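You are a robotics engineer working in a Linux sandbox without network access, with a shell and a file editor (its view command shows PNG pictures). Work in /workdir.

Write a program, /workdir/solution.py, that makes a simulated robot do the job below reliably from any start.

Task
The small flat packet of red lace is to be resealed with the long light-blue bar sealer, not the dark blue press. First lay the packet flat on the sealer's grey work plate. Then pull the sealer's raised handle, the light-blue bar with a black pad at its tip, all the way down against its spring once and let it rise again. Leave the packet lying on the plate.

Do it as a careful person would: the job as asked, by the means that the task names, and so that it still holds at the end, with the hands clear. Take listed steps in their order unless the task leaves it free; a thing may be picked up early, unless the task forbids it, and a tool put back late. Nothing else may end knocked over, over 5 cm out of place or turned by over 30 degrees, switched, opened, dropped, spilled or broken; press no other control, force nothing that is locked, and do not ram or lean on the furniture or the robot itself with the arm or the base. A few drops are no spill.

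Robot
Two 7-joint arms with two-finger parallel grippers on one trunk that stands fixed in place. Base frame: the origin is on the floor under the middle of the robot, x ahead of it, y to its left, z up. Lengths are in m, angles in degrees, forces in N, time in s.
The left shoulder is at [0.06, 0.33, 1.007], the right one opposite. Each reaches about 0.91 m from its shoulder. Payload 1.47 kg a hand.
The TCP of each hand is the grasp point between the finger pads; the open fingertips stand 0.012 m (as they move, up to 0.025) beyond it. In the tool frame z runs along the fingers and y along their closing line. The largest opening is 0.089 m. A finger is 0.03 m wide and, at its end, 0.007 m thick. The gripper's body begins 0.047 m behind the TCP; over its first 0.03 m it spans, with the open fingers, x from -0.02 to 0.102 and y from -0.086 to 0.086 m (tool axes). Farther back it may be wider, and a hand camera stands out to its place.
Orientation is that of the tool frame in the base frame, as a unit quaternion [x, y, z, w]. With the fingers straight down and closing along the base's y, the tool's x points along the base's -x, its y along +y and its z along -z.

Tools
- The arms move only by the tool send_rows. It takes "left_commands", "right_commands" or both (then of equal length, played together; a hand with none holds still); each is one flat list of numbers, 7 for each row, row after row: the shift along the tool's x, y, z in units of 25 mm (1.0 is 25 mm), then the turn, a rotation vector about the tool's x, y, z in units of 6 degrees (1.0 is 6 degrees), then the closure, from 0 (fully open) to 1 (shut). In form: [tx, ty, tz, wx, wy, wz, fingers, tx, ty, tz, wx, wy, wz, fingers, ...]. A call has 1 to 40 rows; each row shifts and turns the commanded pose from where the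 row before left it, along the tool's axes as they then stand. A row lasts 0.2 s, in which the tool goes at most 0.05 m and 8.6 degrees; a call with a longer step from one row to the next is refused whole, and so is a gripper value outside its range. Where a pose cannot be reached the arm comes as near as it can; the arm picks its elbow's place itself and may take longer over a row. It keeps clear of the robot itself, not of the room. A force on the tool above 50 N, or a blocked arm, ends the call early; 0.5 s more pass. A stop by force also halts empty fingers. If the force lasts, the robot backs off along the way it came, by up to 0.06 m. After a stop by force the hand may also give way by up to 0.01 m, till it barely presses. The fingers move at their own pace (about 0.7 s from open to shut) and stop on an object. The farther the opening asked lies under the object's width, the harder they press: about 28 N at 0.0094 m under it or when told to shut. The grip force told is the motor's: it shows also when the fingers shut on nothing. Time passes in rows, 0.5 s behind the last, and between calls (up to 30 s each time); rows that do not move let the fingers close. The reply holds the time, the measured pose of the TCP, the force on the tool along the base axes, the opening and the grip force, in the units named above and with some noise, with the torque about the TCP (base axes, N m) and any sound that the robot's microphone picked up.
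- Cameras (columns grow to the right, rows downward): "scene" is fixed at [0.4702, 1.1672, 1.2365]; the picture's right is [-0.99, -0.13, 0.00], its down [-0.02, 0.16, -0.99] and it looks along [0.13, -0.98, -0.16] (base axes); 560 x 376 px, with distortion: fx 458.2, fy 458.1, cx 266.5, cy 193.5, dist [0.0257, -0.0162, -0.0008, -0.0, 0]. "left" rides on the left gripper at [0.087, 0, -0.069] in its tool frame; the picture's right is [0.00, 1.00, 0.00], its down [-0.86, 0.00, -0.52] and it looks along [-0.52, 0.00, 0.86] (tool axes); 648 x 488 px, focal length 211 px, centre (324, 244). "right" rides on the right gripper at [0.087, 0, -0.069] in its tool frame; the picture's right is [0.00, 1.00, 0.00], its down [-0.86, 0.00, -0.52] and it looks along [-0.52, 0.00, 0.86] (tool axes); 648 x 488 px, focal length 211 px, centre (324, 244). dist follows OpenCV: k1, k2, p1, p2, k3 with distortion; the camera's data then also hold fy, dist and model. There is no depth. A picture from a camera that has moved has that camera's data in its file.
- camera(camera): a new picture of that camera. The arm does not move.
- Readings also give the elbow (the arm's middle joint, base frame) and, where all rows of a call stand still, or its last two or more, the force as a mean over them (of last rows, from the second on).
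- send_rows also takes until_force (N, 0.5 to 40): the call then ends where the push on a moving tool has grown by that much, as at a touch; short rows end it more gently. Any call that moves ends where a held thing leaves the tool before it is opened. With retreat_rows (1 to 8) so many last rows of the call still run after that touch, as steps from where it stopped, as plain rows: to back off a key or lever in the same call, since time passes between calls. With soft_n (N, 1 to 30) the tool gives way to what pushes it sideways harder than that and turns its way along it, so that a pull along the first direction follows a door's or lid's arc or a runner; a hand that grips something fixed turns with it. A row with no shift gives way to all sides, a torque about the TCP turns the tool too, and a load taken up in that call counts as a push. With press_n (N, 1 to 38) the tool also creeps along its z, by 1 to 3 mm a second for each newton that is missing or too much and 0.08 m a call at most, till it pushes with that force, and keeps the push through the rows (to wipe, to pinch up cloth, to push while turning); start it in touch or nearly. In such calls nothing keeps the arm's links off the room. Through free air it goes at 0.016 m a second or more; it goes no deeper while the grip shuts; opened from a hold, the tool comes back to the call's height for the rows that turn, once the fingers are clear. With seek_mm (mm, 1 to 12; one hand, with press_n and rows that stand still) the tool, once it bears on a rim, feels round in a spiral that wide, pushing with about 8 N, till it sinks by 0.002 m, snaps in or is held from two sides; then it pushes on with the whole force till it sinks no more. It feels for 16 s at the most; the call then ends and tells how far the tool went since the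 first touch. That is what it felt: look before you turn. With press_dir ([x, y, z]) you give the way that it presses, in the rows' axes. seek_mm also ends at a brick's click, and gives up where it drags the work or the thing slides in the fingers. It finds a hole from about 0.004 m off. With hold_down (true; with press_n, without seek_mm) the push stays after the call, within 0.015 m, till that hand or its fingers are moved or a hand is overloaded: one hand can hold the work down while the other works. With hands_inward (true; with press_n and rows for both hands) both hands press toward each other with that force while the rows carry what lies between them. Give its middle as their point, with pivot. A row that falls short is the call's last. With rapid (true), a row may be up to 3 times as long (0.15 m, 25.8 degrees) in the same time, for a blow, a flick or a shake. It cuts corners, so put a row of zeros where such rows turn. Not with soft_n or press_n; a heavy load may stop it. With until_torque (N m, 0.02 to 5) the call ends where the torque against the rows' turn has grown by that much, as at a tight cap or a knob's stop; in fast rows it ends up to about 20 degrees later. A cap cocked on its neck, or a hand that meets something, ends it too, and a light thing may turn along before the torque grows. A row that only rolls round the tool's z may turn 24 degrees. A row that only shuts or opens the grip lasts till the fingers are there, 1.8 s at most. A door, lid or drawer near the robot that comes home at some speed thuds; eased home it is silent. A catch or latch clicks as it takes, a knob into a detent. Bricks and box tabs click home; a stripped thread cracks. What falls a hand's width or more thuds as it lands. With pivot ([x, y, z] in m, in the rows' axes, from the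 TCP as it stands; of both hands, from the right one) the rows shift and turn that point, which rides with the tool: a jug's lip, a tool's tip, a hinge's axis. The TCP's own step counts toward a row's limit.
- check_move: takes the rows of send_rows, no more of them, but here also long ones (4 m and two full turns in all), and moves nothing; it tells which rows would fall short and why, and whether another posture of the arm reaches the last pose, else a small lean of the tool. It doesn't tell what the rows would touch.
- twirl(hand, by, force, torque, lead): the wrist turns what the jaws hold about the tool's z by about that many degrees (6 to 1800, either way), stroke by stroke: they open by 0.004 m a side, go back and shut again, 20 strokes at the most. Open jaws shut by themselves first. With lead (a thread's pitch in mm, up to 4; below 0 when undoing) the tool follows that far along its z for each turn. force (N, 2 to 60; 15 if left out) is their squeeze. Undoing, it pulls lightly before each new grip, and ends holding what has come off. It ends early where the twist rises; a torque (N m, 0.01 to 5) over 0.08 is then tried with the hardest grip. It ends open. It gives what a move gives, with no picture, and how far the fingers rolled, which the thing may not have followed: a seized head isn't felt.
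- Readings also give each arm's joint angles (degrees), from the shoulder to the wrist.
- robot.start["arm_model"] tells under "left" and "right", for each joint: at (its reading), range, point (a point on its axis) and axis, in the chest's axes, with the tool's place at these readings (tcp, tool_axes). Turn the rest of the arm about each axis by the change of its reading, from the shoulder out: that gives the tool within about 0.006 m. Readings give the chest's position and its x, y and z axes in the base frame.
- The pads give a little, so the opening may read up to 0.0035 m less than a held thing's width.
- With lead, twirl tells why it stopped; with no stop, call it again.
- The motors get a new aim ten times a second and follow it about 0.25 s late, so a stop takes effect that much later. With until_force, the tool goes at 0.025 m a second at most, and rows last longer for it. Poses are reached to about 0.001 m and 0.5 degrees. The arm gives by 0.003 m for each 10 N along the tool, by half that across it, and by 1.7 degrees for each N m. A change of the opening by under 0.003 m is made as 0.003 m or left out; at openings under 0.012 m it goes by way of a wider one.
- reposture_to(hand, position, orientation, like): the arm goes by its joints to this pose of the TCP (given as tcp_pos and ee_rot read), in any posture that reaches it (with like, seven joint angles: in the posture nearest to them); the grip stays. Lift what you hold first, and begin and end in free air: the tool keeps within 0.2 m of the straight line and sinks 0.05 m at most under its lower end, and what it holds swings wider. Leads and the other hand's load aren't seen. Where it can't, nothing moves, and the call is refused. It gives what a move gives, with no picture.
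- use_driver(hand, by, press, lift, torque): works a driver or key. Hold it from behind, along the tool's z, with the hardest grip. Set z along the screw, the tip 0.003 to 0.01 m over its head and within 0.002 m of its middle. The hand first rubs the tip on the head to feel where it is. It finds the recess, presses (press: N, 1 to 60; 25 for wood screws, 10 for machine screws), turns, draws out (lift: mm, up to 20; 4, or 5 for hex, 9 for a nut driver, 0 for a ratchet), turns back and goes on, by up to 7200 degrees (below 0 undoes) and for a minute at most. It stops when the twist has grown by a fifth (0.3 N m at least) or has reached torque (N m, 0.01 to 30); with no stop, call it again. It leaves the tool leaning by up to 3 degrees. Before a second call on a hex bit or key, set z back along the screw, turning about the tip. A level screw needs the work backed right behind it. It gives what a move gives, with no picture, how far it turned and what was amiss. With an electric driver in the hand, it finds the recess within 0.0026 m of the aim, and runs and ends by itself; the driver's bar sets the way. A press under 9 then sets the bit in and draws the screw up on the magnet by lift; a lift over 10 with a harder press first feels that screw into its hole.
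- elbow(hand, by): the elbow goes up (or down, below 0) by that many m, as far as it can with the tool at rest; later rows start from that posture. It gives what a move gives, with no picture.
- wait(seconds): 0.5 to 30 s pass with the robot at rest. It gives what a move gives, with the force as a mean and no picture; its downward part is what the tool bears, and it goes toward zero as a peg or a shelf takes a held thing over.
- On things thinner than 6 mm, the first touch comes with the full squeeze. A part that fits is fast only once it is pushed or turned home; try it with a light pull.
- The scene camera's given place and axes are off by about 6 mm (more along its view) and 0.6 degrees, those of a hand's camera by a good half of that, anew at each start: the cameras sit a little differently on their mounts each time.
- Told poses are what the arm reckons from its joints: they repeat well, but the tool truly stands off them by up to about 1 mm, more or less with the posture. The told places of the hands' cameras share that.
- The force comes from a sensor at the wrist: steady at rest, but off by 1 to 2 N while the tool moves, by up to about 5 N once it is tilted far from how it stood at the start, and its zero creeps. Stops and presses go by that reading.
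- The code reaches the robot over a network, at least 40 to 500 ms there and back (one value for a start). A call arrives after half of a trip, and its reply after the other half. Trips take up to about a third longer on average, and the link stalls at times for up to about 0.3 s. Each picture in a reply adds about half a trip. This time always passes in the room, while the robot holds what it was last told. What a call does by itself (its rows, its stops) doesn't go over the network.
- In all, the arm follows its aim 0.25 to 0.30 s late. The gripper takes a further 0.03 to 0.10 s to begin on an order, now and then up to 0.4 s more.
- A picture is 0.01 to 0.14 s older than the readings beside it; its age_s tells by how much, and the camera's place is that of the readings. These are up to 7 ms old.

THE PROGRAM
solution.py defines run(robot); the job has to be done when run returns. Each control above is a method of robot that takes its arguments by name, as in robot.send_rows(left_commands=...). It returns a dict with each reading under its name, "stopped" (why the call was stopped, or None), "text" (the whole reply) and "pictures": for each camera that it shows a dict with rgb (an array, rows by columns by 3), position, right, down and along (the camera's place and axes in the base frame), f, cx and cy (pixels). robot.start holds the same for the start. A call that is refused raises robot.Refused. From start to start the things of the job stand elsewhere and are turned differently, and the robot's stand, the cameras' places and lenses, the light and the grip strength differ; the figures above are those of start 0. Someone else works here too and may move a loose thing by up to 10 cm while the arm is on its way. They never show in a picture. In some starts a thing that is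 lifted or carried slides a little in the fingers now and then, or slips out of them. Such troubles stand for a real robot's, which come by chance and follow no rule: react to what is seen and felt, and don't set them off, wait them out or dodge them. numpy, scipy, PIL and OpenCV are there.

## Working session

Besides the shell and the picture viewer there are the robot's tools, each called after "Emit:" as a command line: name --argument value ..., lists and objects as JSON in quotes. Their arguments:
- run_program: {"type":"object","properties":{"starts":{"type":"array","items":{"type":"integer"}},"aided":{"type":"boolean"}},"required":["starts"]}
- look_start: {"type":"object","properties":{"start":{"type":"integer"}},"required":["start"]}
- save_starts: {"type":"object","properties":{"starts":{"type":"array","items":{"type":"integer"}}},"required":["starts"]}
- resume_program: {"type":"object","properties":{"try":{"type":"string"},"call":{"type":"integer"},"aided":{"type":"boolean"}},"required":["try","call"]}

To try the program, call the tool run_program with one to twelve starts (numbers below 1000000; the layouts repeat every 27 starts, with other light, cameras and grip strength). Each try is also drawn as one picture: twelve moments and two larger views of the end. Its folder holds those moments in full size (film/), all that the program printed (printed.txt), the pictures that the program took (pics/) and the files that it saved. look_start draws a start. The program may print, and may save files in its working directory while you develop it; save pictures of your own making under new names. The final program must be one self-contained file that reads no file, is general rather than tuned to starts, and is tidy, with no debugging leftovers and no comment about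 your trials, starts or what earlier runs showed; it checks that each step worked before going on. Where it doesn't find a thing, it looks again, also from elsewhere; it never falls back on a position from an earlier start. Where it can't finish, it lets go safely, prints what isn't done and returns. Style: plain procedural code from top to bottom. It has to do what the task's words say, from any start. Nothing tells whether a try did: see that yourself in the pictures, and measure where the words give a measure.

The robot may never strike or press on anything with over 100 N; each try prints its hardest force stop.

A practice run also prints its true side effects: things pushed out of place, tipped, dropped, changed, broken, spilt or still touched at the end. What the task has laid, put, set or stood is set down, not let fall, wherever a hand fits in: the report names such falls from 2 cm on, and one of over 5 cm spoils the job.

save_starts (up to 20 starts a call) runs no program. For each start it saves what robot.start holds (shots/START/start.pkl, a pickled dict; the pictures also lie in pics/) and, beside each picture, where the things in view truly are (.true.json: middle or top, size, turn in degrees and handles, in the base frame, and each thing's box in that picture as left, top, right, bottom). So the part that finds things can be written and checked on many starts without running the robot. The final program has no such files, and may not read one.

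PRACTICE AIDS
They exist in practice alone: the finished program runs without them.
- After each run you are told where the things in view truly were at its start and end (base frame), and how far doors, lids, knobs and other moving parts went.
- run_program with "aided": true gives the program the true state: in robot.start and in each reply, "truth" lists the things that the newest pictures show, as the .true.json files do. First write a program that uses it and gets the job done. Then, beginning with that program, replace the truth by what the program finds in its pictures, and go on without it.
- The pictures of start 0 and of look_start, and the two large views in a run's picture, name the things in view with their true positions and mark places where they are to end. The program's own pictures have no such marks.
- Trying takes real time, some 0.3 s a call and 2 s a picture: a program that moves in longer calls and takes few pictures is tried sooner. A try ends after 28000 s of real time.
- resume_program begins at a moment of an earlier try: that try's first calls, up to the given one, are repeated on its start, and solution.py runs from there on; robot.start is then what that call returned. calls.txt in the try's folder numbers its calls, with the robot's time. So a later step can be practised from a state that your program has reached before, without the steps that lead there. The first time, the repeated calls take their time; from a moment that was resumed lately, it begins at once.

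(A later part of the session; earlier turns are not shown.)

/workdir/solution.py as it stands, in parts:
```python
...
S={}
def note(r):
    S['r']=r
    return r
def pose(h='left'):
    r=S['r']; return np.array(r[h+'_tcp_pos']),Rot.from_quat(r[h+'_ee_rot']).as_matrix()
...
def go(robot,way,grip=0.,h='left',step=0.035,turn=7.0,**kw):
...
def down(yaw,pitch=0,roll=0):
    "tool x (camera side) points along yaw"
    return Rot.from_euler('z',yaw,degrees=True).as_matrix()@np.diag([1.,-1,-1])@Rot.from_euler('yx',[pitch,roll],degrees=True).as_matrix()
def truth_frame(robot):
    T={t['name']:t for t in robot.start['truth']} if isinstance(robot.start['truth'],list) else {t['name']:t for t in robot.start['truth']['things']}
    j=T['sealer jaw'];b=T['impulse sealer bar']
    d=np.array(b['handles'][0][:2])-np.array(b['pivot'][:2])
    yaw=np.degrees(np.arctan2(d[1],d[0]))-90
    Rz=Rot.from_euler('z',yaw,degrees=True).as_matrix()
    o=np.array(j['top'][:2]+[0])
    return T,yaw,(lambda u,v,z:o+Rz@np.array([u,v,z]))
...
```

View /workdir/view/a.png

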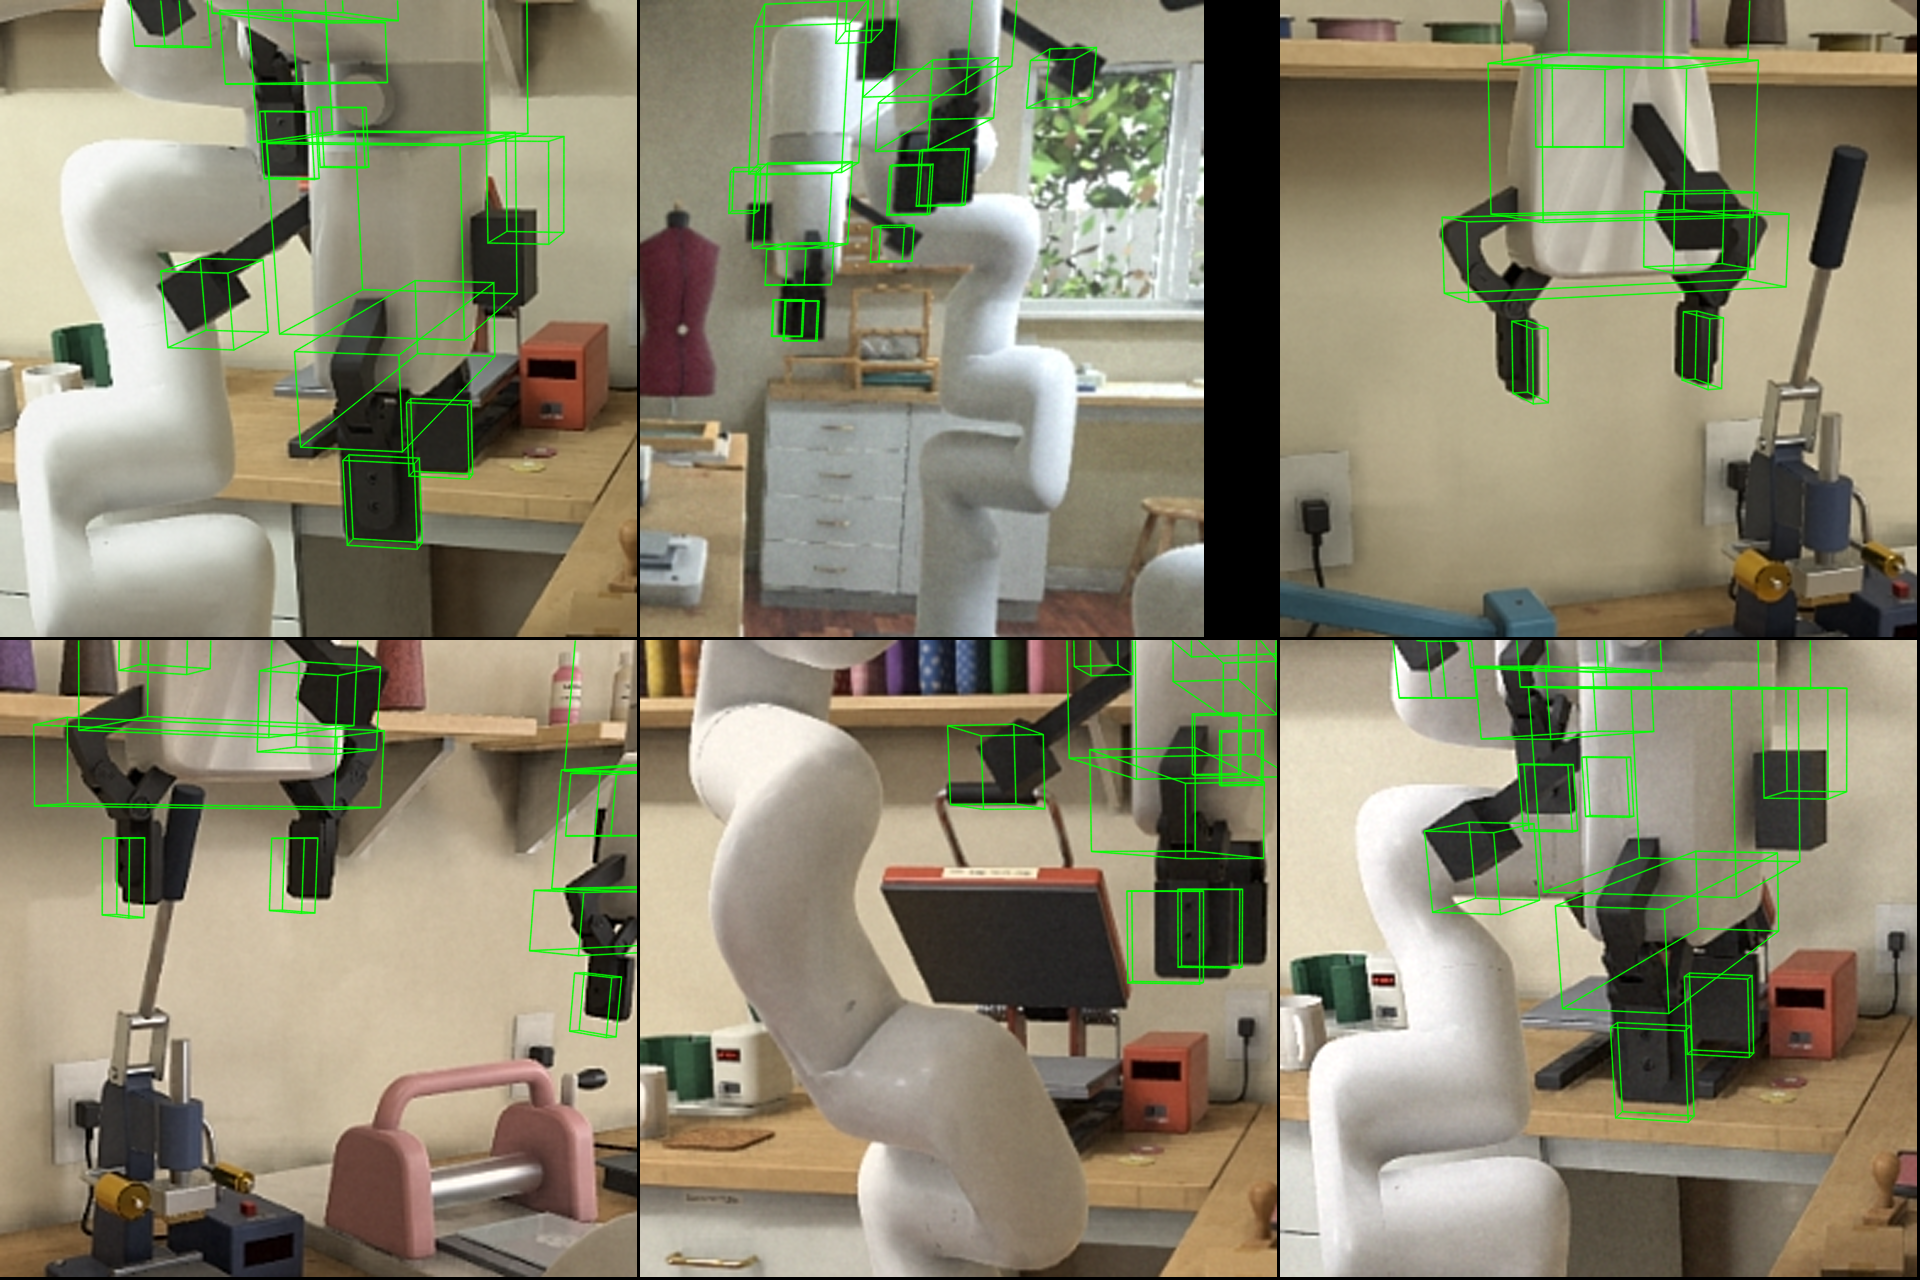

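```bash
cd /workdir; cat >> base.txt <<'E'
def rot(a,deg): return Rot.from_rotvec(np.asarray(a,float)*np.radians(deg)).as_matrix()
def fk(m,q):
    R=np.eye(3);t=np.array([0,0,1.007]);P=[];A=[]
    for a,p,q0,qi in zip(m['axis'],m['point'],m['at'],q):
        P.append(R@p+t);A.append(R@a)
        Q=cv2.Rodrigues(np.array(a)*np.radians(qi-q0))[0]
        t=t+R@(p-Q@p);R=R@Q
    return R@m['tcp']+t,R@np.array(m['tool_axes']).T,np.array(P),np.array(A)
def ik(m,q,p,R):
    q=np.array(q,float)
    for _ in range(60):
        x,X,P,A=fk(m,q)
        e=np.r_[p-x,0.3*cv2.Rodrigues(R@X.T)[0].ravel()]
        if np.linalg.norm(e)<5e-4: return q
        J=np.r_[np.cross(A,x-P).T,0.3*A.T]
        e*=min(1,0.08/np.linalg.norm(e))
        q+=np.degrees(J.T@np.linalg.solve(J@J.T+1e-4*np.eye(6),e))
    return None
def tip(w): return np.sqrt(0.055**2-(w/2-0.009)**2)-0.030
E
cat base.txt > solution.py; cat >> solution.py <<'E'
def run(robot):
    note(robot.start)
    T,yaw,W=truth_frame(robot)
    m=robot.start['arm_model']['left']
    p,R=pose('right')
    r=go(robot,[(np.array([0.28,-0.3,1.25]),R)],h='right')
    def look(c='left'):
        r=robot.camera(camera=c)
        return {t['name']:t for t in r['truth']}
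    R=down(0,30);p=np.array([0.33,0.33,1.15])
    print(R)
    q=ik(m,[0,-30,0,100,0,80,0],p,R);print(q)
    r=note(robot.reposture_to(hand='left',position=list(p),orientation=list(Rot.from_matrix(R).as_quat()),like=list(q)))
    print(r['text'])
    T=look()
    print(robot.check_move(left_commands=[10,0,0,0,0,0,0,10,0,0,0,0,0,0]))
    print(robot.check_move(left_commands=[1,0,0,0,0,0,0]))
    Rz=rot([0,0,1],yaw)
    R=Rz@rot([1,0,0],-20)@down(0,20)
    c=np.array(T['lace pack']['centre'])+Rz@[0,0.015,0.006]
    pts=np.array([[x,y,tip(0)] for x in(-.015,.015) for y in(-.007,.007)])@R.T
    low=pts[np.argmin(pts[:,2])]
    go(robot,[(c-low+[0,0,0.05]-0.08*R[:,2],R)],grip=0);look()
    go(robot,[(c-low+[0,0,0.05]-0.08*R[:,2],R)],grip=1)
    go(robot,[(c-low+[0,0,0.02],R)],grip=1);look();look('scene')
    r=go(robot,[(c-low+[0,0,-0.01],R)],grip=1,step=0.003,until_force=3);print(r['text'])
    p,_=pose();print('touch',p+low)
    a=W(0.05,-0.28,0)-low;a[2]=p[2];b=W(-0.1,-0.26,0)-low;b[2]=p[2]
    r=go(robot,[(a,R),(b,R)],grip=1,step=0.01,press_n=5,press_dir=list(R.T@[0,0,-1]));print(r['text'])
    print(look()['lace pack'],pose()[0]+low)
    go(robot,[(b+[0,0,0.08],R)],grip=1)
    T=look();pk=T['lace pack'];print(pk)
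    y=(pk['yaw']+90+90)%180-90
    R=down(y);c=np.array(pk['centre']);g=1-0.08/0.089
    go(robot,[(c+[0,0,0.08],R)],grip=g);look()
    go(robot,[(c+[0,0,0.03],R)],grip=g);look()
    go(robot,[(c+[0,0,0.0],R)],grip=g,step=0.003,until_force=3)
    p,_=pose();print('tipz',p[2]-tip(S['r']['left_width']))
    p[2]=0.8615+tip(0.056)
    go(robot,[(p,R)],grip=g)
    for w in (0.068,0.064,0.060,0.056,0.052):
        go(robot,[(p,R)],grip=1-w/0.089)
    g=1-w/0.089
    look()
    go(robot,[(p+[0,0,0.085],R)],grip=g,step=0.02);print(look()['lace pack'])
    R=down(yaw);q=W(-0.025,-0.04,p[2]+0.085)
    go(robot,[(q,R)],grip=g,step=0.02);look();look('scene')
    r=go(robot,[(q-[0,0,0.04],R)],grip=g,step=0.003,until_force=3);print(r['text'])
    p,_=pose()
    go(robot,[(p,R)],grip=1-0.078/0.089)
    go(robot,[(p+[0,0,0.1],R)],grip=1-0.078/0.089);print(look()['lace pack'])
    R=Rz@down(0,30)
    low=R@[-0.015,0,tip(0)]
    def arc(a,h=0.):
        return W(0.065,-0.135,0.94)+Rz@rot([1,0,0],a)@[0,0.258,0.0243+h]-low
    go(robot,[(arc(18,0.06)-Rz@[0.08,0,0],R),(arc(18,0.06),R)],grip=0);look()
    go(robot,[(arc(18,0.03),R)],grip=1);look()
    go(robot,[(arc(18,-0.01),R)],grip=1,step=0.003,until_force=2)
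    print('touch',pose()[0]-arc(18))
    for a in list(np.arange(16,1,-2))+list(np.arange(1,-5,-1)):
        r=go(robot,[(arc(a),R)],grip=1,step=0.003)
        t=look()['impulse sealer bar']
        print('  a',a,'now',t['now'],'dz',(pose()[0]-arc(a))[2],t['handles'],r['left_wrist_torque'])
        if abs(r['left_ft_force'][2])>35 or r['stopped']:print(r['text']);break
    look('scene')
    r=go(robot,[(arc(a),R) for a in range(0,20,2)]+[(arc(18,0.05),R)],grip=1);print(r['text']);look()
E
```

```text
(no output)
```

Emit:
run_program --starts '[14]' --aided true

```text
start 14: the program ran to its end; ended at 104 s after 69 calls; force stops 6, the hardest at 86 N; side effects: none; picture: runs/005_start14/film.png
truly, at the start (base frame, m): lace pack middle [0.606, 0.181, 0.865], turned -87.0 degrees; sealer jaw top [0.554, 0.491, 0.92], turned -92.0 degrees; impulse sealer bar middle [0.62, 0.507, 0.99], turned to -0.0 degrees (shut 0.0, open 18.0); hot foil press lever middle [0.577, 0.075, 1.234], turned to -0.0 degrees (shut 0.0, open 62.0); hot foil press ram middle [0.55, 0.076, 1.0], slid to -0.0 (shut -0.002, open 0.058); leather tag middle [0.363, 0.042, 0.862], turned -82.0 degrees; leather tag middle [0.366, 0.132, 0.862], turned -87.0 degrees; taped kraft box middle [0.338, 0.443, 0.875], turned -88.0 degrees; hot foil press power switch middle [0.586, -0.033, 0.937], slid to 0.0 (shut 0.0, open 0.016); taped kraft box middle [0.342, 0.568, 0.875], turned -84.0 degrees; impulse sealer timer dial middle [0.564, 0.34, 0.9], turned to 0.0 degrees (shut 0.0, open 120.0); embossing folder middle [0.395, -0.279, 0.909], turned to -0.0 degrees (shut 0.0, open 80.0); embossing roller sliding bed middle [0.402, -0.279, 0.897], slid to 0.0 (shut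 0.0, open 0.285)
truly, at the end (base frame, m): lace pack middle [0.524, 0.202, 0.865], turned -88.0 degrees; sealer jaw top [0.554, 0.491, 0.92], turned -92.0 degrees; impulse sealer bar middle [0.62, 0.507, 0.99], turned to -0.0 degrees (shut 0.0, open 18.0); impulse sealer middle [0.559, 0.476, 0.912], turned -92.0 degrees; impulse sealer plug middle [0.849, 0.465, 0.99], turned -92.0 degrees; parcel scale tare button middle [0.593, 0.76, 0.879], slid to -0.0 (shut 0.0, open 0.002); impulse sealer cord middle [0.773, 0.441, 0.882]; impulse sealer timer dial middle [0.564, 0.34, 0.9], turned to 0.0 degrees (shut 0.0, open 120.0); parcel scale middle [0.681, 0.811, 0.869], turned -92.0 degrees; taped kraft box middle [0.342, 0.568, 0.875], turned -84.0 degrees; embossing folder middle [0.395, -0.279, 0.909], turned to -0.0 degrees (shut 0.0, open 80.0); embossing roller sliding bed middle [0.402, -0.279, 0.897], slid to 0.0 (shut 0.0, open 0.285); taped kraft box middle [0.338, 0.443, 0.875], turned -88.0 degrees; embossing roller crank middle [0.536, -0.444, 1.003], turned to 0.0 degrees (shut 0.0, open 360.0); ink pad middle [0.411, 0.821, 0.868], turned -92.0 degrees; embossing roller roller middle [0.542, -0.284, 0.936], turned to 0.0 degrees (shut 0.0, open 360.0)
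truly, parts that move: impulse sealer bar turns from 0 (shut) to 18 (open) degrees: -0 at the start, -0 to 18 on the way, -0 at the end; hot foil press lever turns from 0 (shut) to 62 (open) degrees: -0 at the start, -0 to -0 on the way, -0 at the end; hot foil press ram slides from -2 (shut) to 58 (open) mm: -0 at the start, -0 to -0 on the way, -0 at the end; hot foil press power switch slides from 0 (shut) to 16 (open) mm: 0 at the start, 0 to 0 on the way, 0 at the end; impulse sealer timer dial turns from 0 (shut) to 120 (open) degrees: 0 at the start, 0 to 0 on the way, 0 at the end; embossing folder turns from 0 (shut) to 80 (open) degrees: -0 at the start, -0 to -0 on the way, -0 at the end; embossing roller sliding bed slides from 0 (shut) to 285 (open) mm: 0 at the start, 0 to 0 on the way, 0 at the end; embossing roller crank turns from 0 (shut) to 360 (open) degrees: 0 at the start, 0 to 0 on the way, 0 at the end
7, 0.6113, 0.9947] q [-21.6, 13.9, -9.3, 104.8, 28.7, 38.8, -51.4] elbow [0.1687, 0.382, 1.279] F [4.4, -2.2, 17.9] w 0.0 22.1 []
  a 0 now 18.0 dz 0.0018914016156504898 [[0.623, 0.605, 0.964]] [-0.13, -0.08, -0.04]
t 96.4 err 0.0064 0.2 p [0.6248, 0.6114, 0.9947] q [-21.6, 14.1, -9.3, 104.5, 28.7, 39.1, -51.0] elbow [0.1698, 0.3829, 1.2792] F [1.7, -4.0, 25.1] w 0.0 21.5 []
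  a -1 now 18.0 dz 0.006397823484169285 [[0.623, 0.605, 0.964]] [-0.18, 0.02, -0.05]
t 98.9 err 0.0108 0.4 p [0.6245, 0.6113, 0.9946] q [-21.8, 13.9, -9.1, 104.9, 29.4, 38.5, -51.9] elbow [0.169, 0.383, 1.2791] F [-2.1, -7.9, 37.1] w 0.0 22.2 []
  a -2 now 18.0 dz 0.010810274668331732 [[0.623, 0.605, 0.964]] [-0.28, 0.14, 0.02]
t: 98.9
left_tcp_pos: [0.6245, 0.6113, 0.9946]
left_ee_rot: [0.965, -0.019, 0.262, 0.003]
left_ft_force: [-2.1, -7.9, 37.1]
left_wrist_torque: [-0.28, 0.14, 0.02]
left_width: 0.0
left_gripper_force: 22.2
left_joint angles: [-21.8, 13.9, -9.1, 104.9, 29.4, 38.5, -51.9]
left_elbow: [0.169, 0.383, 1.2791]
right_tcp_pos: [0.2789, -0.301, 1.2499]
right_ee_rot: [0.0, 1.0, 0.0, 0.0]
right_ft_force: [0.2, 0.0, 0.1]
right_wrist_torque: [0.01, 0.04, 0.0]
right_width: 0.0888
right_gripper_force: 0.0
right_joint angles: [34.2, -37.0, -11.6, 99.0, -7.9, 117.3, -158.8]
right_elbow: [-0.0461, -0.4149, 1.272]
left joints allow a turn about the tool's z of: [130.0, -240.0]
chest position: [-0.0009, -0.0011, 1.0068]
chest axes: [[1.0, 0.0, 0.0008], [0.0, 1.0, 0.001], [-0.0008, -0.001, 1.0]]
stops so far: 6, the hardest at 86 N
t 103.7 err 0.0345 2.1 p [0.6219, 0.5801, 1.0847] q [-19.0, 8.5, -10.2, 96.6, 20.5, 52.5, -40.0] elbow [0.1459, 0.3692, 1.289] F [0.8, -0.1, 0.5] w 0.0 22.4 []
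t: 103.7
left_tcp_pos: [0.6219, 0.5801, 1.0847]
left_ee_rot: [0.97, -0.016, 0.242, 0.011]
left_ft_force: [0.8, -0.1, 0.5]
left_wrist_torque: [0.03, 0.13, 0.0]
left_width: 0.0
left_gripper_force: 22.4
left_joint angles: [-19.0, 8.5, -10.2, 96.6, 20.5, 52.5, -40.0]
left_elbow: [0.1459, 0.3692, 1.289]
right_tcp_pos: [0.2794, -0.2996, 1.25]
right_ee_rot: [0.0, 1.0, 0.0, 0.0]
right_ft_force: [0.6, -0.2, -0.1]
right_wrist_torque: [0.04, 0.08, -0.01]
right_width: 0.0888
right_gripper_force: 0.0
right_joint angles: [34.2, -37.0, -11.6, 99.0, -7.9, 117.3, -158.8]
right_elbow: [-0.0461, -0.4149, 1.272]
left joints allow a turn about the tool's z of: [130.0, -220.0]
chest position: [0.0001, -0.0, 1.0069]
chest axes: [[1.0, 0.0, -0.0001], [0.0, 1.0, 0.0], [0.0001, 0.0, 1.0]]
stops so far: 6, the hardest at 86 N
```

```bash
cd /workdir; grep -v -E '^(right|chest|left_(tcp|ee|wrist|width|gripper|joint|elbow|ft)|t:|left joints)' runs/005_start14/printed.txt | cut -c1-420 | sed 's/ elbow \[[^]]*\]//' | head -90
```

```text
t 2.8 err 0.0005 0.2 p [0.2795, -0.3, 1.2498] q [34.1, -37.1, -11.7, 99.1, -7.8, 117.2, -158.9] F [0.3, 0.0, -0.2] w 0.0888 0.1 []
[[ 0.8660254  0.         0.5      ]
 [ 0.        -1.         0.       ]
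 [ 0.5        0.        -0.8660254]]
[ 1.14615336e-03 -6.38968475e+01  1.23761690e-02  1.42667091e+02
  4.53815737e-03  7.12244823e+01  1.12424295e-02]
{'stopped': None, 'text': 'left hand would fall short: row 2 (row 2: the arm is stretched; short by 0.125 m and 0.0 degrees; no clear posture reaches the last pose from here)', 'left hand would fall short': 'row 2 (row 2: the arm is stretched; short by 0.125 m and 0.0 degrees; no clear posture reaches the last pose from here)', 'truth': [{'name': 'lace pack', 'centre': [0.606, 0.181, 0.865], 'size': [0.064, 0.104, 0.
{'stopped': None, 'text': 'every row is in reach', 'every row is in reach': '', 'truth': [{'name': 'lace pack', 'centre': [0.606, 0.181, 0.865], 'size': [0.064, 0.104, 0.011], 'yaw': -87.0, 'tilt': 0, 'foot_top_z': [0.86, 0.871]}, {'name': 'sealer jaw', 'top': [0.554, 0.491, 0.92], 'size': [0.2, 0.17], 'yaw': -92.0}, {'name': 'impulse sealer bar', 'centre': [0.62, 0.507, 0.99], 'handles': [[0.623, 0.586, 1.041]], 'mo
t 12.2 err 0.0014 0.3 p [0.5861, 0.2269, 1.0201] q [11.4, -3.4, -5.5, 120.1, 24.6, 44.0, -7.7] F [0.2, 0.1, -0.3] w 0.0888 0.2 []
t 15.7 err 0.0004 0.3 p [0.586, 0.2257, 1.02] q [11.5, -3.6, -5.5, 120.5, 25.1, 43.4, -8.0] F [0.0, 0.3, -0.1] w 0.0 22.0 []
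t 17.5 err 0.0012 0.1 p [0.6126, 0.1975, 0.9195] q [13.0, 9.3, -2.6, 121.8, 33.9, 29.6, -15.1] F [-0.2, 0.4, 0.4] w 0.0 21.9 []
STOP stopped in row 8 (left hand): the force on the tool changed by as much as was asked; the commanded pose now lies on the row's line, as far along as the tool got
t 21.4 err 0.0110 0.1 p [0.6123, 0.1987, 0.9006] q [12.5, 11.2, -1.8, 122.6, 36.4, 27.2, -17.7] F [0.1, 0.2, 0.1] w 0.0 22.1 []
stopped in row 8 (left hand): the force on the tool changed by as much as was asked; the commanded pose now lies on the row's line, as far along as the tool got
touch [0.60639111 0.19595263 0.87196403]
t 26.2 err 0.0075 0.4 p [0.4486, 0.2383, 0.8932] q [10.9, -18.2, -0.9, 156.1, 40.9, 24.4, -23.5] F [0.0, 0.1, 0.0] w 0.0 21.8 []
{'name': 'lace pack', 'centre': [0.525, 0.203, 0.865], 'size': [0.064, 0.104, 0.011], 'yaw': -88.0, 'tilt': 0, 'foot_top_z': [0.86, 0.871]} [0.44269111 0.23555263 0.86456403]
t 28.6 err 0.0005 0.2 p [0.4495, 0.2376, 0.9805] q [4.6, -28.7, 2.1, 149.6, 28.6, 40.1, -11.0] F [0.2, 0.1, 0.0] w 0.0 22.0 []
{'name': 'lace pack', 'centre': [0.525, 0.203, 0.865], 'size': [0.064, 0.104, 0.011], 'yaw': -88.0, 'tilt': 0, 'foot_top_z': [0.86, 0.871]}
STOP stopped in row 4 (left hand): the force on the tool passed its limit at 86 N (the readings are from after the stop); the commanded pose is now the measured one
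t 31.2 err 0.0080 2.7 p [0.5192, 0.2056, 0.9499] q [0.2, 0.6, 14.3, 119.7, 1.7, 57.5, 15.1] F [-1.7, 0.3, 0.7] w 0.0796 0.5 []
STOP stopped in row 2 (left hand): the force on the tool passed its limit at 76 N (the readings are from after the stop); the commanded pose is now the measured one
t 33.4 err 0.0503 6.0 p [0.5241, 0.2083, 0.945] q [-0.4, -0.1, 13.8, 122.0, 4.2, 53.6, 11.3] F [0.2, 1.3, -0.3] w 0.0796 0.1 []
STOP stopped in row 2 (left hand): the force on the tool changed by as much as was asked; the commanded pose now lies on the row's line, as far along as the tool got
t 35.5 err 0.0792 4.5 p [0.5232, 0.2094, 0.9439] q [-0.2, 0.5, 13.9, 121.3, 2.8, 54.6, 13.3] F [-0.4, 3.6, 0.1] w 0.082 0.2 []
tipz 0.9291674615073099
STOP stopped in row 2 (left hand): the force on the tool passed its limit at 61 N (the readings are from after the stop); the commanded pose is now the measured one
t 36.8 err 0.0570 5.6 p [0.5256, 0.2108, 0.94] q [-0.5, 0.6, 13.7, 122.1, 3.6, 53.0, 11.6] F [-3.8, 3.1, 0.6] w 0.0808 0.0 []
STOP stopped in row 2 (left hand): the force on the tool passed its limit at 62 N (the readings are from after the stop); the commanded pose is now the measured one
t 38.5 err 0.0484 7.7 p [0.5277, 0.2129, 0.9312] q [-1.0, 0.7, 13.4, 123.8, 5.7, 50.1, 8.1] F [-3.3, 2.0, -1.9] w 0.07 0.0 []
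STOP stopped in row 2 (left hand): the force on the tool passed its limit at 62 N (the readings are from after the stop); the commanded pose is now the measured one
t 40.0 err 0.0524 9.1 p [0.5291, 0.2081, 0.9352] q [-0.9, 0.1, 13.6, 124.2, 6.3, 48.9, 7.4] F [0.1, 0.9, 0.7] w 0.068 0.1 []
STOP stopped in row 2 (left hand): the force on the tool passed its limit at 50 N (the readings are from after the stop); the commanded pose is now the measured one
t 41.4 err 0.0515 7.3 p [0.5317, 0.2132, 0.9338] q [-0.8, 0.8, 13.6, 123.5, 3.6, 49.5, 10.5] F [-0.3, 3.2, 1.1] w 0.0616 0.1 []
t 42.9 err 0.0083 0.5 p [0.5236, 0.2069, 0.891] q [1.0, 7.1, 14.2, 121.9, -2.0, 51.0, 17.9] F [-3.1, 0.5, 19.1] w 0.058 4.2 []
t 44.1 err 0.0069 0.5 p [0.5242, 0.2087, 0.8899] q [1.2, 7.3, 14.0, 121.8, -3.1, 51.0, 19.1] F [-7.0, 1.0, 27.8] w 0.0548 9.9 []
STOP stopped in row 3 (left hand): the held thing left the tool; the commanded pose is now the measured one
t 46.4 err 0.0419 1.0 p [0.5208, 0.212, 0.9264] q [0.8, 4.2, 13.8, 118.8, -1.1, 57.9, 17.7] F [0.1, 0.1, -0.1] w 0.052 0.0 []
{'name': 'lace pack', 'centre': [0.524, 0.202, 0.865], 'size': [0.064, 0.104, 0.011], 'yaw': -88.0, 'tilt': 0, 'foot_top_z': [0.86, 0.871]}
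t 50.7 err 0.0004 0.3 p [0.5277, 0.452, 0.9678] q [-14.0, 2.8, -0.7, 113.4, 0.1, 64.0, -16.9] F [0.1, 0.0, 0.2] w 0.052 0.2 []
STOP stopped in row 11 (left hand): the force on the tool changed by as much as was asked; the commanded pose now lies on the row's line, as far along as the tool got
t 55.1 err 0.0152 0.1 p [0.5278, 0.4525, 0.9433] q [-14.0, 4.0, -0.7, 116.3, 0.1, 59.7, -17.0] F [0.1, 0.3, 0.5] w 0.052 0.1 []
stops so far: 6, the hardest at 86 N
stopped in row 11 (left hand): the force on the tool changed by as much as was asked; the commanded pose now lies on the row's line, as far along as the tool got
t 56.9 err 0.0000 0.1 p [0.5278, 0.4525, 0.9433] q [-14.0, 4.0, -0.7, 116.3, 0.1, 59.8, -17.0] F [0.2, 0.2, 0.1] w 0.078 0.1 []
t 58.5 err 0.0012 0.4 p [0.5271, 0.4522, 1.0424] q [-13.7, 0.4, -0.9, 104.1, -0.2, 75.3, -16.7] F [-0.1, 0.2, -0.3] w 0.078 0.2 []
{'name': 'lace pack', 'centre': [0.524, 0.202, 0.865], 'size': [0.064, 0.104, 0.011], 'yaw': -88.0, 'tilt': 0, 'foot_top_z': [0.86, 0.871]}
t 62.5 err 0.0018 0.1 p [0.6228, 0.5733, 1.1301] q [-18.5, 6.6, -10.2, 92.7, 19.5, 55.8, -38.2] F [0.2, 0.3, 0.0] w 0.0888 0.0 []
t 65.8 err 0.0020 0.4 p [0.6239, 0.5807, 1.0984] q [-19.0, 7.8, -10.2, 96.1, 21.3, 52.1, -40.7] F [-0.1, 0.3, 0.0] w 0.0 22.5 []
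STOP stopped in row 12 (left hand): the force on the tool changed by as much as was asked; the commanded pose now lies on the row's line, as far along as the tool got
t 69.9 err 0.0128 0.2 p [0.6246, 0.5907, 1.0741] q [-19.6, 8.9, -10.3, 98.7, 22.9, 48.5, -43.5] F [0.3, 0.1, 1.1] w 0.0 22.6 []
touch [ 0.00081771 -0.00054472  0.00275434]
t 71.8 err 0.0060 0.2 p [0.6246, 0.5931, 1.0687] q [-19.8, 9.2, -10.3, 99.2, 23.2, 47.7, -43.8] F [1.0, -2.3, 6.4] w 0.0 22.4 []
  a 16 now 1.1 dz 0.005718304603563373 [[0.623, 0.588, 1.036]] [-0.1, -0.01, -0.04]
t 74.5 err 0.0022 0.5 p [0.6249, 0.5976, 1.0565] q [-20.1, 9.7, -10.2, 100.6, 24.3, 45.7, -45.4] F [4.0, -1.1, 8.5] w 0.0 22.7 []
  a 14 now 4.0 dz 0.0019973664024293125 [[0.623, 0.592, 1.024]] [-0.07, -0.07, -0.05]
t 77.2 err 0.0012 0.3 p [0.6246, 0.6007, 1.047] q [-20.4, 10.6, -10.2, 100.8, 24.6, 45.2, -46.2] F [4.5, -1.8, 9.6] w 0.0 22.5 []
  a 12 now 6.2 dz 0.0010811986868368706 [[0.623, 0.595, 1.015]] [-0.06, -0.08, -0.03]
t 79.7 err 0.0015 0.1 p [0.6247, 0.6034, 1.0387] q [-20.7, 11.3, -10.1, 101.2, 25.5, 44.6, -47.1] F [4.0, -1.8, 10.6] w 0.0 22.6 []
  a 10 now 8.2 dz 0.0014593433793856914 [[0.623, 0.598, 1.007]] [-0.07, -0.08, -0.03]
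t 82.3 err 0.0009 0.2 p [0.6246, 0.6058, 1.0293] q [-20.9, 11.7, -10.0, 102.2, 26.4, 43.2, -48.1] F [5.4, -1.0, 12.0] w 0.0 22.7 []
  a 8 now 10.2 dz 0.0008212274975334388 [[0.623, 0.6, 0.998]] [-0.04, -0.11, -0.04]
t 84.7 err 0.0017 0.3 p [0.6244, 0.6072, 1.0213] q [-21.1, 12.1, -9.8, 103.0, 27.1, 41.9, -49.1] F [5.8, -0.5, 13.1] w 0.0 22.3 []
  a 6 now 12.1 dz 0.0016561760351467836 [[0.623, 0.602, 0.99]] [-0.02, -0.12, -0.04]
t 87.2 err 0.0011 0.4 p [0.6245, 0.609, 1.0118] q [-21.1, 12.8, -9.8, 103.5, 27.3, 41.0, -49.3] F [5.7, -0.9, 14.1] w 0.0 21.6 []
  a 4 now 14.3 dz 0.0010534249683524788 [[0.623, 0.603, 0.98]] [-0.03, -0.08, -0.04]
t 89.7 err 0.0004 0.3 p [0.6246, 0.6103, 1.0022] q [-21.7, 13.6, -9.4, 103.7, 28.6, 40.5, -50.9] F [6.1, -1.1, 15.4] w 0.0 22.1 []
  a 2 now 16.3 dz 0.0004021343698410451 [[0.623, 0.605, 0.971]] [-0.05, -0.12, -0.02]
t 91.8 err 0.0003 0.3 p [0.6244, 0.611, 0.9976] q [-21.8, 13.8, -9.3, 104.3, 28.8, 39.6, -51.5] F [5.5, -1.5, 16.0] w 0.0 22.7 []
  a 1 now 17.4 dz 0.000292381762530991 [[0.623, 0.605, 0.967]] [-0.11, -0.09, -0.03]
t 93.9 err 0.0019 0.4 p [0.6247, 0.6113, 0.9947] q [-21.6, 13.9, -9.3, 104.8, 28.7, 38.8, -51.4] F [4.4, -2.2, 17.9] w 0.0 22.1 []
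  a 0 now 18.0 dz 0.0018914016156504898 [[0.623, 0.605, 0.964]] [-0.13, -0.08, -0.04]
t 96.4 err 0.0064 0.2 p [0.6248, 0.6114, 0.9947] q [-21.6, 14.1, -9.3, 104.5, 28.7, 39.1, -51.0] F [1.7, -4.0, 25.1] w 0.0 21.5 []
  a -1 now 18.0 dz 0.006397823484169285 [[0.623, 0.605, 0.964]] [-0.18, 0.02, -0.05]
t 98.9 err 0.0108 0.4 p [0.6245, 0.6113, 0.9946] q [-21.8, 13.9, -9.1, 104.9, 29.4, 38.5, -51.9] F [-2.1, -7.9, 37.1] w 0.0 22.2 []
  a -2 now 18.0 dz 0.010810274668331732 [[0.623, 0.605, 0.964]] [-0.28, 0.14, 0.02]
stops so far: 6, the hardest at 86 N
t 103.7 err 0.0345 2.1 p [0.6219, 0.5801, 1.0847] q [-19.0, 8.5, -10.2, 96.6, 20.5, 52.5, -40.0] F [0.8, -0.1, 0.5] w 0.0 22.4 []
stops so far: 6, the hardest at 86 N
```

View /workdir/runs/005_start14/film.png

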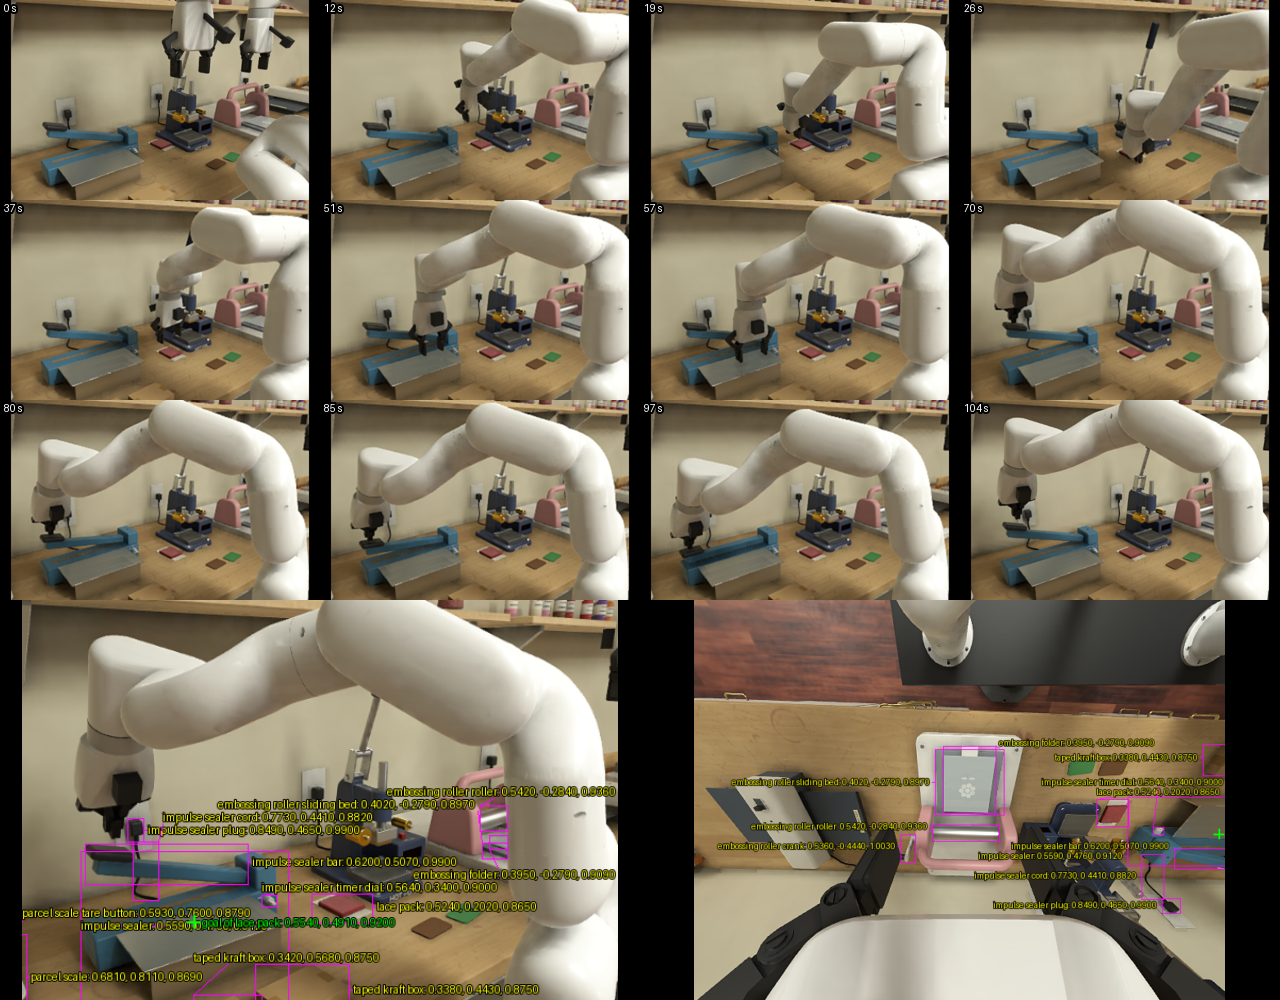

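```bash
cd /workdir; head -16 runs/005_start14/calls.txt | cut -c1-150; cat base.txt > solution.py; cat >> solution.py <<'E'
def run(robot):
    note(robot.start)
    def look(c='left'):
        r=robot.check_move(left_commands=[0]*7)
        return {t['name']:t for t in r['truth']}
    r=note(robot.wait(seconds=0.5))
    p,R=pose()
    pts=np.array([[x,y,tip(0)] for x in(-.015,.015) for y in(-.007,.007)])@R.T
    low=pts[np.argmin(pts[:,2])]
    print('low',p+low)
    kw=dict(press_n=5,press_dir=list(R.T@[0,0,-1]))
    r=note(robot.send_rows(left_commands=[0,0,0,0,0,0,1]*8,hold_down=True,**kw));print(r['text'][:700])
    print(look()['lace pack']['centre'],pose()[0]+low,r['left_ft_force'])
    for d,n in [([-0.01,0.025,0],5),([-0.03,0,0],6),([-0.03,0,0],6),([-0.03,0,0],3),([-0.03,0,0],3)]:
        row=list(R.T@d/n/0.025)+[0,0,0,1]
        r=note(robot.send_rows(left_commands=[0,0,0,0,0,0,1]*3+row*n,hold_down=True,**kw))
        t=look()['lace pack']
        print(r['t'],r['stopped'],t['centre'],t['yaw'],np.round(pose()[0]+low,4),r['left_ft_force'])
    robot.camera(camera='left')
E
```

```text
1 2.8 s send_rows
2 6.9 s reposture_to
3 7.4 s camera
4 8.1 s check_move
5 8.6 s check_move
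6 12.2 s send_rows
7 12.9 s camera
8 15.7 s send_rows
9 17.5 s send_rows
10 17.9 s camera
11 18.6 s camera
12 21.4 s send_rows
13 26.2 s send_rows
14 26.7 s camera
15 28.6 s send_rows
16 29.0 s camera
```

Emit:
resume_program --try "runs/005_start14" --call 12 --aided true

```text
start 14: the program ran to its end; ended at 42 s after 14 calls; force stops 0; side effects: lace pack is still touched; picture: runs/006_start14/film.png
truly, at the start (base frame, m): lace pack middle [0.606, 0.181, 0.865], turned -87.0 degrees; sealer jaw top [0.554, 0.491, 0.92], turned -92.0 degrees; impulse sealer bar middle [0.62, 0.507, 0.99], turned to -0.0 degrees (shut 0.0, open 18.0); hot foil press lever middle [0.577, 0.075, 1.234], turned to -0.0 degrees (shut 0.0, open 62.0); hot foil press ram middle [0.55, 0.076, 1.0], slid to -0.0 (shut -0.002, open 0.058); leather tag middle [0.363, 0.042, 0.862], turned -82.0 degrees; leather tag middle [0.366, 0.132, 0.862], turned -87.0 degrees; taped kraft box middle [0.338, 0.443, 0.875], turned -88.0 degrees; hot foil press power switch middle [0.586, -0.033, 0.937], slid to 0.0 (shut 0.0, open 0.016); taped kraft box middle [0.342, 0.568, 0.875], turned -84.0 degrees; impulse sealer timer dial middle [0.564, 0.34, 0.9], turned to 0.0 degrees (shut 0.0, open 120.0); embossing folder middle [0.395, -0.279, 0.909], turned to -0.0 degrees (shut 0.0, open 80.0); embossing roller sliding bed middle [0.402, -0.279, 0.897], slid to 0.0 (shut 0.0, open 0.285)
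truly, at the end (base frame, m): lace pack middle [0.507, 0.203, 0.865], turned -86.0 degrees; sealer jaw top [0.554, 0.491, 0.92], turned -92.0 degrees; impulse sealer bar middle [0.62, 0.507, 0.99], turned to -0.0 degrees (shut 0.0, open 18.0); impulse sealer timer dial middle [0.564, 0.34, 0.9], turned to 0.0 degrees (shut 0.0, open 120.0); leather tag middle [0.366, 0.132, 0.862], turned -87.0 degrees; hot foil press ram middle [0.55, 0.076, 1.0], slid to -0.0 (shut -0.002, open 0.058); leather tag middle [0.363, 0.042, 0.862], turned -82.0 degrees; taped kraft box middle [0.338, 0.443, 0.875], turned -88.0 degrees; impulse sealer middle [0.559, 0.476, 0.912], turned -92.0 degrees; embossing folder middle [0.395, -0.279, 0.909], turned to -0.0 degrees (shut 0.0, open 80.0); impulse sealer cord middle [0.773, 0.441, 0.882]; hot foil press cord middle [0.775, -0.003, 0.885]; taped kraft box middle [0.342, 0.568, 0.875], turned -84.0 degrees; embossing roller sliding bed middle [0.402, -0.279, 0.897], slid to 0.0 (shut 0.0, open 0.285); hot foil press lever middle [0.577, 0.075, 1.234], turned to -0.0 degrees (shut 0.0, open 62.0); embossing roller crank middle [0.536, -0.444, 1.003], turned to 0.0 degrees (shut 0.0, open 360.0)
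truly, parts that move: impulse sealer bar turns from 0 (shut) to 18 (open) degrees: -0 at the start, -0 to -0 on the way, -0 at the end; hot foil press lever turns from 0 (shut) to 62 (open) degrees: -0 at the start, -0 to -0 on the way, -0 at the end; hot foil press ram slides from -2 (shut) to 58 (open) mm: -0 at the start, -0 to -0 on the way, -0 at the end; hot foil press power switch slides from 0 (shut) to 16 (open) mm: 0 at the start, 0 to 0 on the way, 0 at the end; impulse sealer timer dial turns from 0 (shut) to 120 (open) degrees: 0 at the start, 0 to 0 on the way, 0 at the end; embossing folder turns from 0 (shut) to 80 (open) degrees: -0 at the start, -0 to -0 on the way, -0 at the end; embossing roller sliding bed slides from 0 (shut) to 285 (open) mm: 0 at the start, 0 to 0 on the way, 0 at the end; embossing roller crank turns from 0 (shut) to 360 (open) degrees: 0 at the start, 0 to 0 on the way, 0 at the end
low [0.60670916 0.19605258 0.87206032]
t: 25.6
left_tcp_pos: [0.6127, 0.1988, 0.8993]
left_ee_rot: [0.97, 0.012, 0.169, 0.174]
left_ft_force: [-1.8, 0.4, 4.8]
left_mean force: [-1.56, 0.4, 3.97]
left_still pressing with: 5
left_wrist_torque: [-0.05, 0.06, -0.03]
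left_width: 0.0
left_gripper_force: 22.1
left_joint angles: [12.4, 11.4, -1.7, 122.6, 36.8, 27.0, -18.1]
left_elbow: [0.167, 0.3081, 1.284]
right_tcp_pos: [0.2794, -0.2999, 1.2502]
right_ee_rot: [0.0, 1.0, -0.001, 0.0]
right_ft_force: [0.4, -0.4, 0.2]
right_mean force: [0.26, -0.53, 0.2]
right_wrist_torque: [0.06, 0.05, 0.0]
right_width: 0.0888
right_gripper_force: 0.0
right_joint angles: [34.1, -37.0, -11.6, 99.0, -7.9, 117.3, -158.8]
right_elbow: [-0.0461, -0.415, 1.272
[0.607, 0.181, 0.865] [0.60680916 0.19605258 0.87066032] [-1.8, 0.4, 4.8]
28.7 None [0.599, 0.199, 0.865] -87.0 [0.5972 0.2186 0.8706] [1.0, -2.2, 4.8]
32.0 None [0.576, 0.202, 0.865] -87.0 [0.5678 0.2219 0.8706] [2.2, 0.6, 4.5]
35.2 None [0.551, 0.203, 0.865] -86.0 [0.5384 0.2218 0.8703] [2.7, 0.7, 5.2]
37.9 None [0.528, 0.203, 0.865] -86.0 [0.5079 0.2211 0.8703] [2.7, 0.2, 4.2]
40.6 None [0.507, 0.203, 0.865] -86.0 [0.4788 0.2212 0.87  ] [3.1, 0.1, 5.2]
```

```bash
cd /workdir; cat base.txt > solution.py; cat >> solution.py <<'E'
def run(robot):
    note(robot.start)
    def look(c='left'):
        r=robot.check_move(left_commands=[0]*7)
        return {t['name']:t for t in r['truth']}
    r=note(robot.wait(seconds=0.5))
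    p,R=pose()
    pts=np.array([[x,y,tip(0)] for x in(-.015,.015) for y in(-.007,.007)])@R.T
    low=pts[np.argmin(pts[:,2])]
    c0=np.array(look()['lace pack']['centre']);p0=p
    for d,n,F in [([0,0.02,0],5,5),([-0.04,0,0],8,2),([0.04,0,0],8,2),([-0.04,0,0],8,10),([0.04,0,0],8,10),([-0.04,0,0],20,10),([0.04,0,0],20,10),([-0.04,0,0],8,16),([0.04,0,0],8,16),([-0.04,0,0],20,4),([0.04,0,0],20,4),([-0.04,0,0],2,6),([0.04,0,0],2,6)]:
        kw=dict(press_n=F,press_dir=list(R.T@[0,0,-1]))
        row=list(R.T@d/n/0.025)+[0,0,0,1]
        r=note(robot.send_rows(left_commands=[0,0,0,0,0,0,1]*8+row*n,hold_down=True,**kw))
        t=look()['lace pack'];c=np.array(t['centre']);p=pose()[0]
        print(n,F,r['stopped'],'pack',np.round(c-c0,3),'hand',np.round(p-p0,3),t['yaw'],np.round(p+low,4),r['left_ft_force'])
        c0,p0=c,p
E
```

```text
(no output)
```

Emit:
resume_program --try "runs/005_start14" --call 12 --aided true

```text
start 14: the program ran to its end; ended at 92 s after 28 calls; force stops 0; side effects: lace pack is still touched; picture: runs/007_start14/film.png
truly, at the start (base frame, m): lace pack middle [0.606, 0.181, 0.865], turned -87.0 degrees; sealer jaw top [0.554, 0.491, 0.92], turned -92.0 degrees; impulse sealer bar middle [0.62, 0.507, 0.99], turned to -0.0 degrees (shut 0.0, open 18.0); hot foil press lever middle [0.577, 0.075, 1.234], turned to -0.0 degrees (shut 0.0, open 62.0); hot foil press ram middle [0.55, 0.076, 1.0], slid to -0.0 (shut -0.002, open 0.058); leather tag middle [0.363, 0.042, 0.862], turned -82.0 degrees; leather tag middle [0.366, 0.132, 0.862], turned -87.0 degrees; taped kraft box middle [0.338, 0.443, 0.875], turned -88.0 degrees; hot foil press power switch middle [0.586, -0.033, 0.937], slid to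 0.0 (shut 0.0, open 0.016); taped kraft box middle [0.342, 0.568, 0.875], turned -84.0 degrees; impulse sealer timer dial middle [0.564, 0.34, 0.9], turned to 0.0 degrees (shut 0.0, open 120.0); embossing folder middle [0.395, -0.279, 0.909], turned to -0.0 degrees (shut 0.0, open 80.0); embossing roller sliding bed middle [0.402, -0.279, 0.897], slid to 0.0 (shut 0.0, open 0.285)
truly, at the end (base frame, m): lace pack middle [0.603, 0.194, 0.864], turned -85.0 degrees; sealer jaw top [0.554, 0.491, 0.92], turned -92.0 degrees; impulse sealer bar middle [0.62, 0.507, 0.99], turned to -0.0 degrees (shut 0.0, open 18.0); impulse sealer timer dial middle [0.564, 0.34, 0.9], turned to 0.0 degrees (shut 0.0, open 120.0); hot foil press ram middle [0.55, 0.076, 1.0], slid to -0.0 (shut -0.002, open 0.058); impulse sealer middle [0.559, 0.476, 0.912], turned -92.0 degrees; hot foil press power switch middle [0.586, -0.033, 0.937], slid to 0.0 (shut 0.0, open 0.016); leather tag middle [0.366, 0.132, 0.862], turned -87.0 degrees; hot foil press cord middle [0.775, -0.003, 0.885]; impulse sealer cord middle [0.773, 0.441, 0.882]; leather tag middle [0.363, 0.042, 0.862], turned -82.0 degrees; taped kraft box middle [0.338, 0.443, 0.875], turned -88.0 degrees; impulse sealer plug middle [0.849, 0.465, 0.99], turned -92.0 degrees; embossing folder middle [0.395, -0.279, 0.909], turned to -0.0 degrees (shut 0.0, open 80.0); hot foil press lever middle [0.577, 0.075, 1.234], turned to -0.0 degrees (shut 0.0, open 62.0); embossing roller sliding bed middle [0.402, -0.279, 0.897], slid to 0.0 (shut 0.0, open 0.285)
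truly, parts that move: impulse sealer bar turns from 0 (shut) to 18 (open) degrees: -0 at the start, -0 to -0 on the way, -0 at the end; hot foil press lever turns from 0 (shut) to 62 (open) degrees: -0 at the start, -0 to -0 on the way, -0 at the end; hot foil press ram slides from -2 (shut) to 58 (open) mm: -0 at the start, -0 to -0 on the way, -0 at the end; hot foil press power switch slides from 0 (shut) to 16 (open) mm: 0 at the start, 0 to 0 on the way, 0 at the end; impulse sealer timer dial turns from 0 (shut) to 120 (open) degrees: 0 at the start, 0 to 0 on the way, 0 at the end; embossing folder turns from 0 (shut) to 80 (open) degrees: -0 at the start, -0 to -0 on the way, -0 at the end; embossing roller sliding bed slides from 0 (shut) to 285 (open) mm: 0 at the start, 0 to 0 on the way, 0 at the end
5 5 None pack [0.001 0.016 0.   ] hand [-0.     0.017 -0.002] -87.0 [0.6066 0.2135 0.8705] [-0.1, -3.1, 5.8]
8 2 None pack [-0.029  0.002  0.   ] hand [-0.04   0.002  0.001] -87.0 [0.5662 0.2156 0.8713] [1.4, 0.0, 2.1]
8 2 None pack [ 0.025 -0.001  0.   ] hand [0.04  0.001 0.   ] -87.0 [0.6063 0.2165 0.8713] [-0.5, -0.1, 2.3]
8 10 None pack [-0.032  0.001 -0.001] hand [-0.036  0.001 -0.002] -86.0 [0.5703 0.2175 0.8698] [5.4, 0.6, 9.6]
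8 10 None pack [ 0.031 -0.003  0.   ] hand [ 0.035 -0.002 -0.   ] -87.0 [0.6054 0.216  0.8695] [-5.9, 0.7, 10.9]
20 10 None pack [-0.034  0.001  0.   ] hand [-0.035  0.001  0.   ] -86.0 [0.5702 0.2171 0.8698] [5.3, 0.7, 10.1]
20 10 None pack [ 0.034 -0.002  0.   ] hand [ 0.035 -0.002  0.   ] -87.0 [0.6048 0.2153 0.8698] [-5.4, 0.3, 10.1]
8 16 None pack [-0.029  0.003  0.   ] hand [-0.032  0.002 -0.   ] -86.0 [0.5729 0.2176 0.8694] [7.1, 0.7, 15.9]
8 16 None pack [ 0.03  -0.004  0.   ] hand [ 0.032 -0.002 -0.   ] -86.0 [0.6051 0.2154 0.8692] [-7.6, 0.6, 15.3]
20 4 None pack [-0.038  0.001  0.001] hand [-0.039  0.001  0.002] -86.0 [0.5664 0.2159 0.871 ] [2.0, 0.6, 3.5]
20 4 None pack [0.039 0.    0.   ] hand [ 0.039 -0.    -0.   ] -86.0 [0.6051 0.2155 0.8706] [-2.9, 0.1, 5.3]
2 6 None pack [-0.025  0.001  0.   ] hand [-0.037  0.001 -0.   ] -85.0 [0.5681 0.2162 0.8705] [2.6, 0.5, 4.7]
2 6 None pack [ 0.024 -0.002 -0.001] hand [ 0.038  0.    -0.   ] -85.0 [0.6059 0.2165 0.8703] [-4.4, 0.6, 8.3]
```

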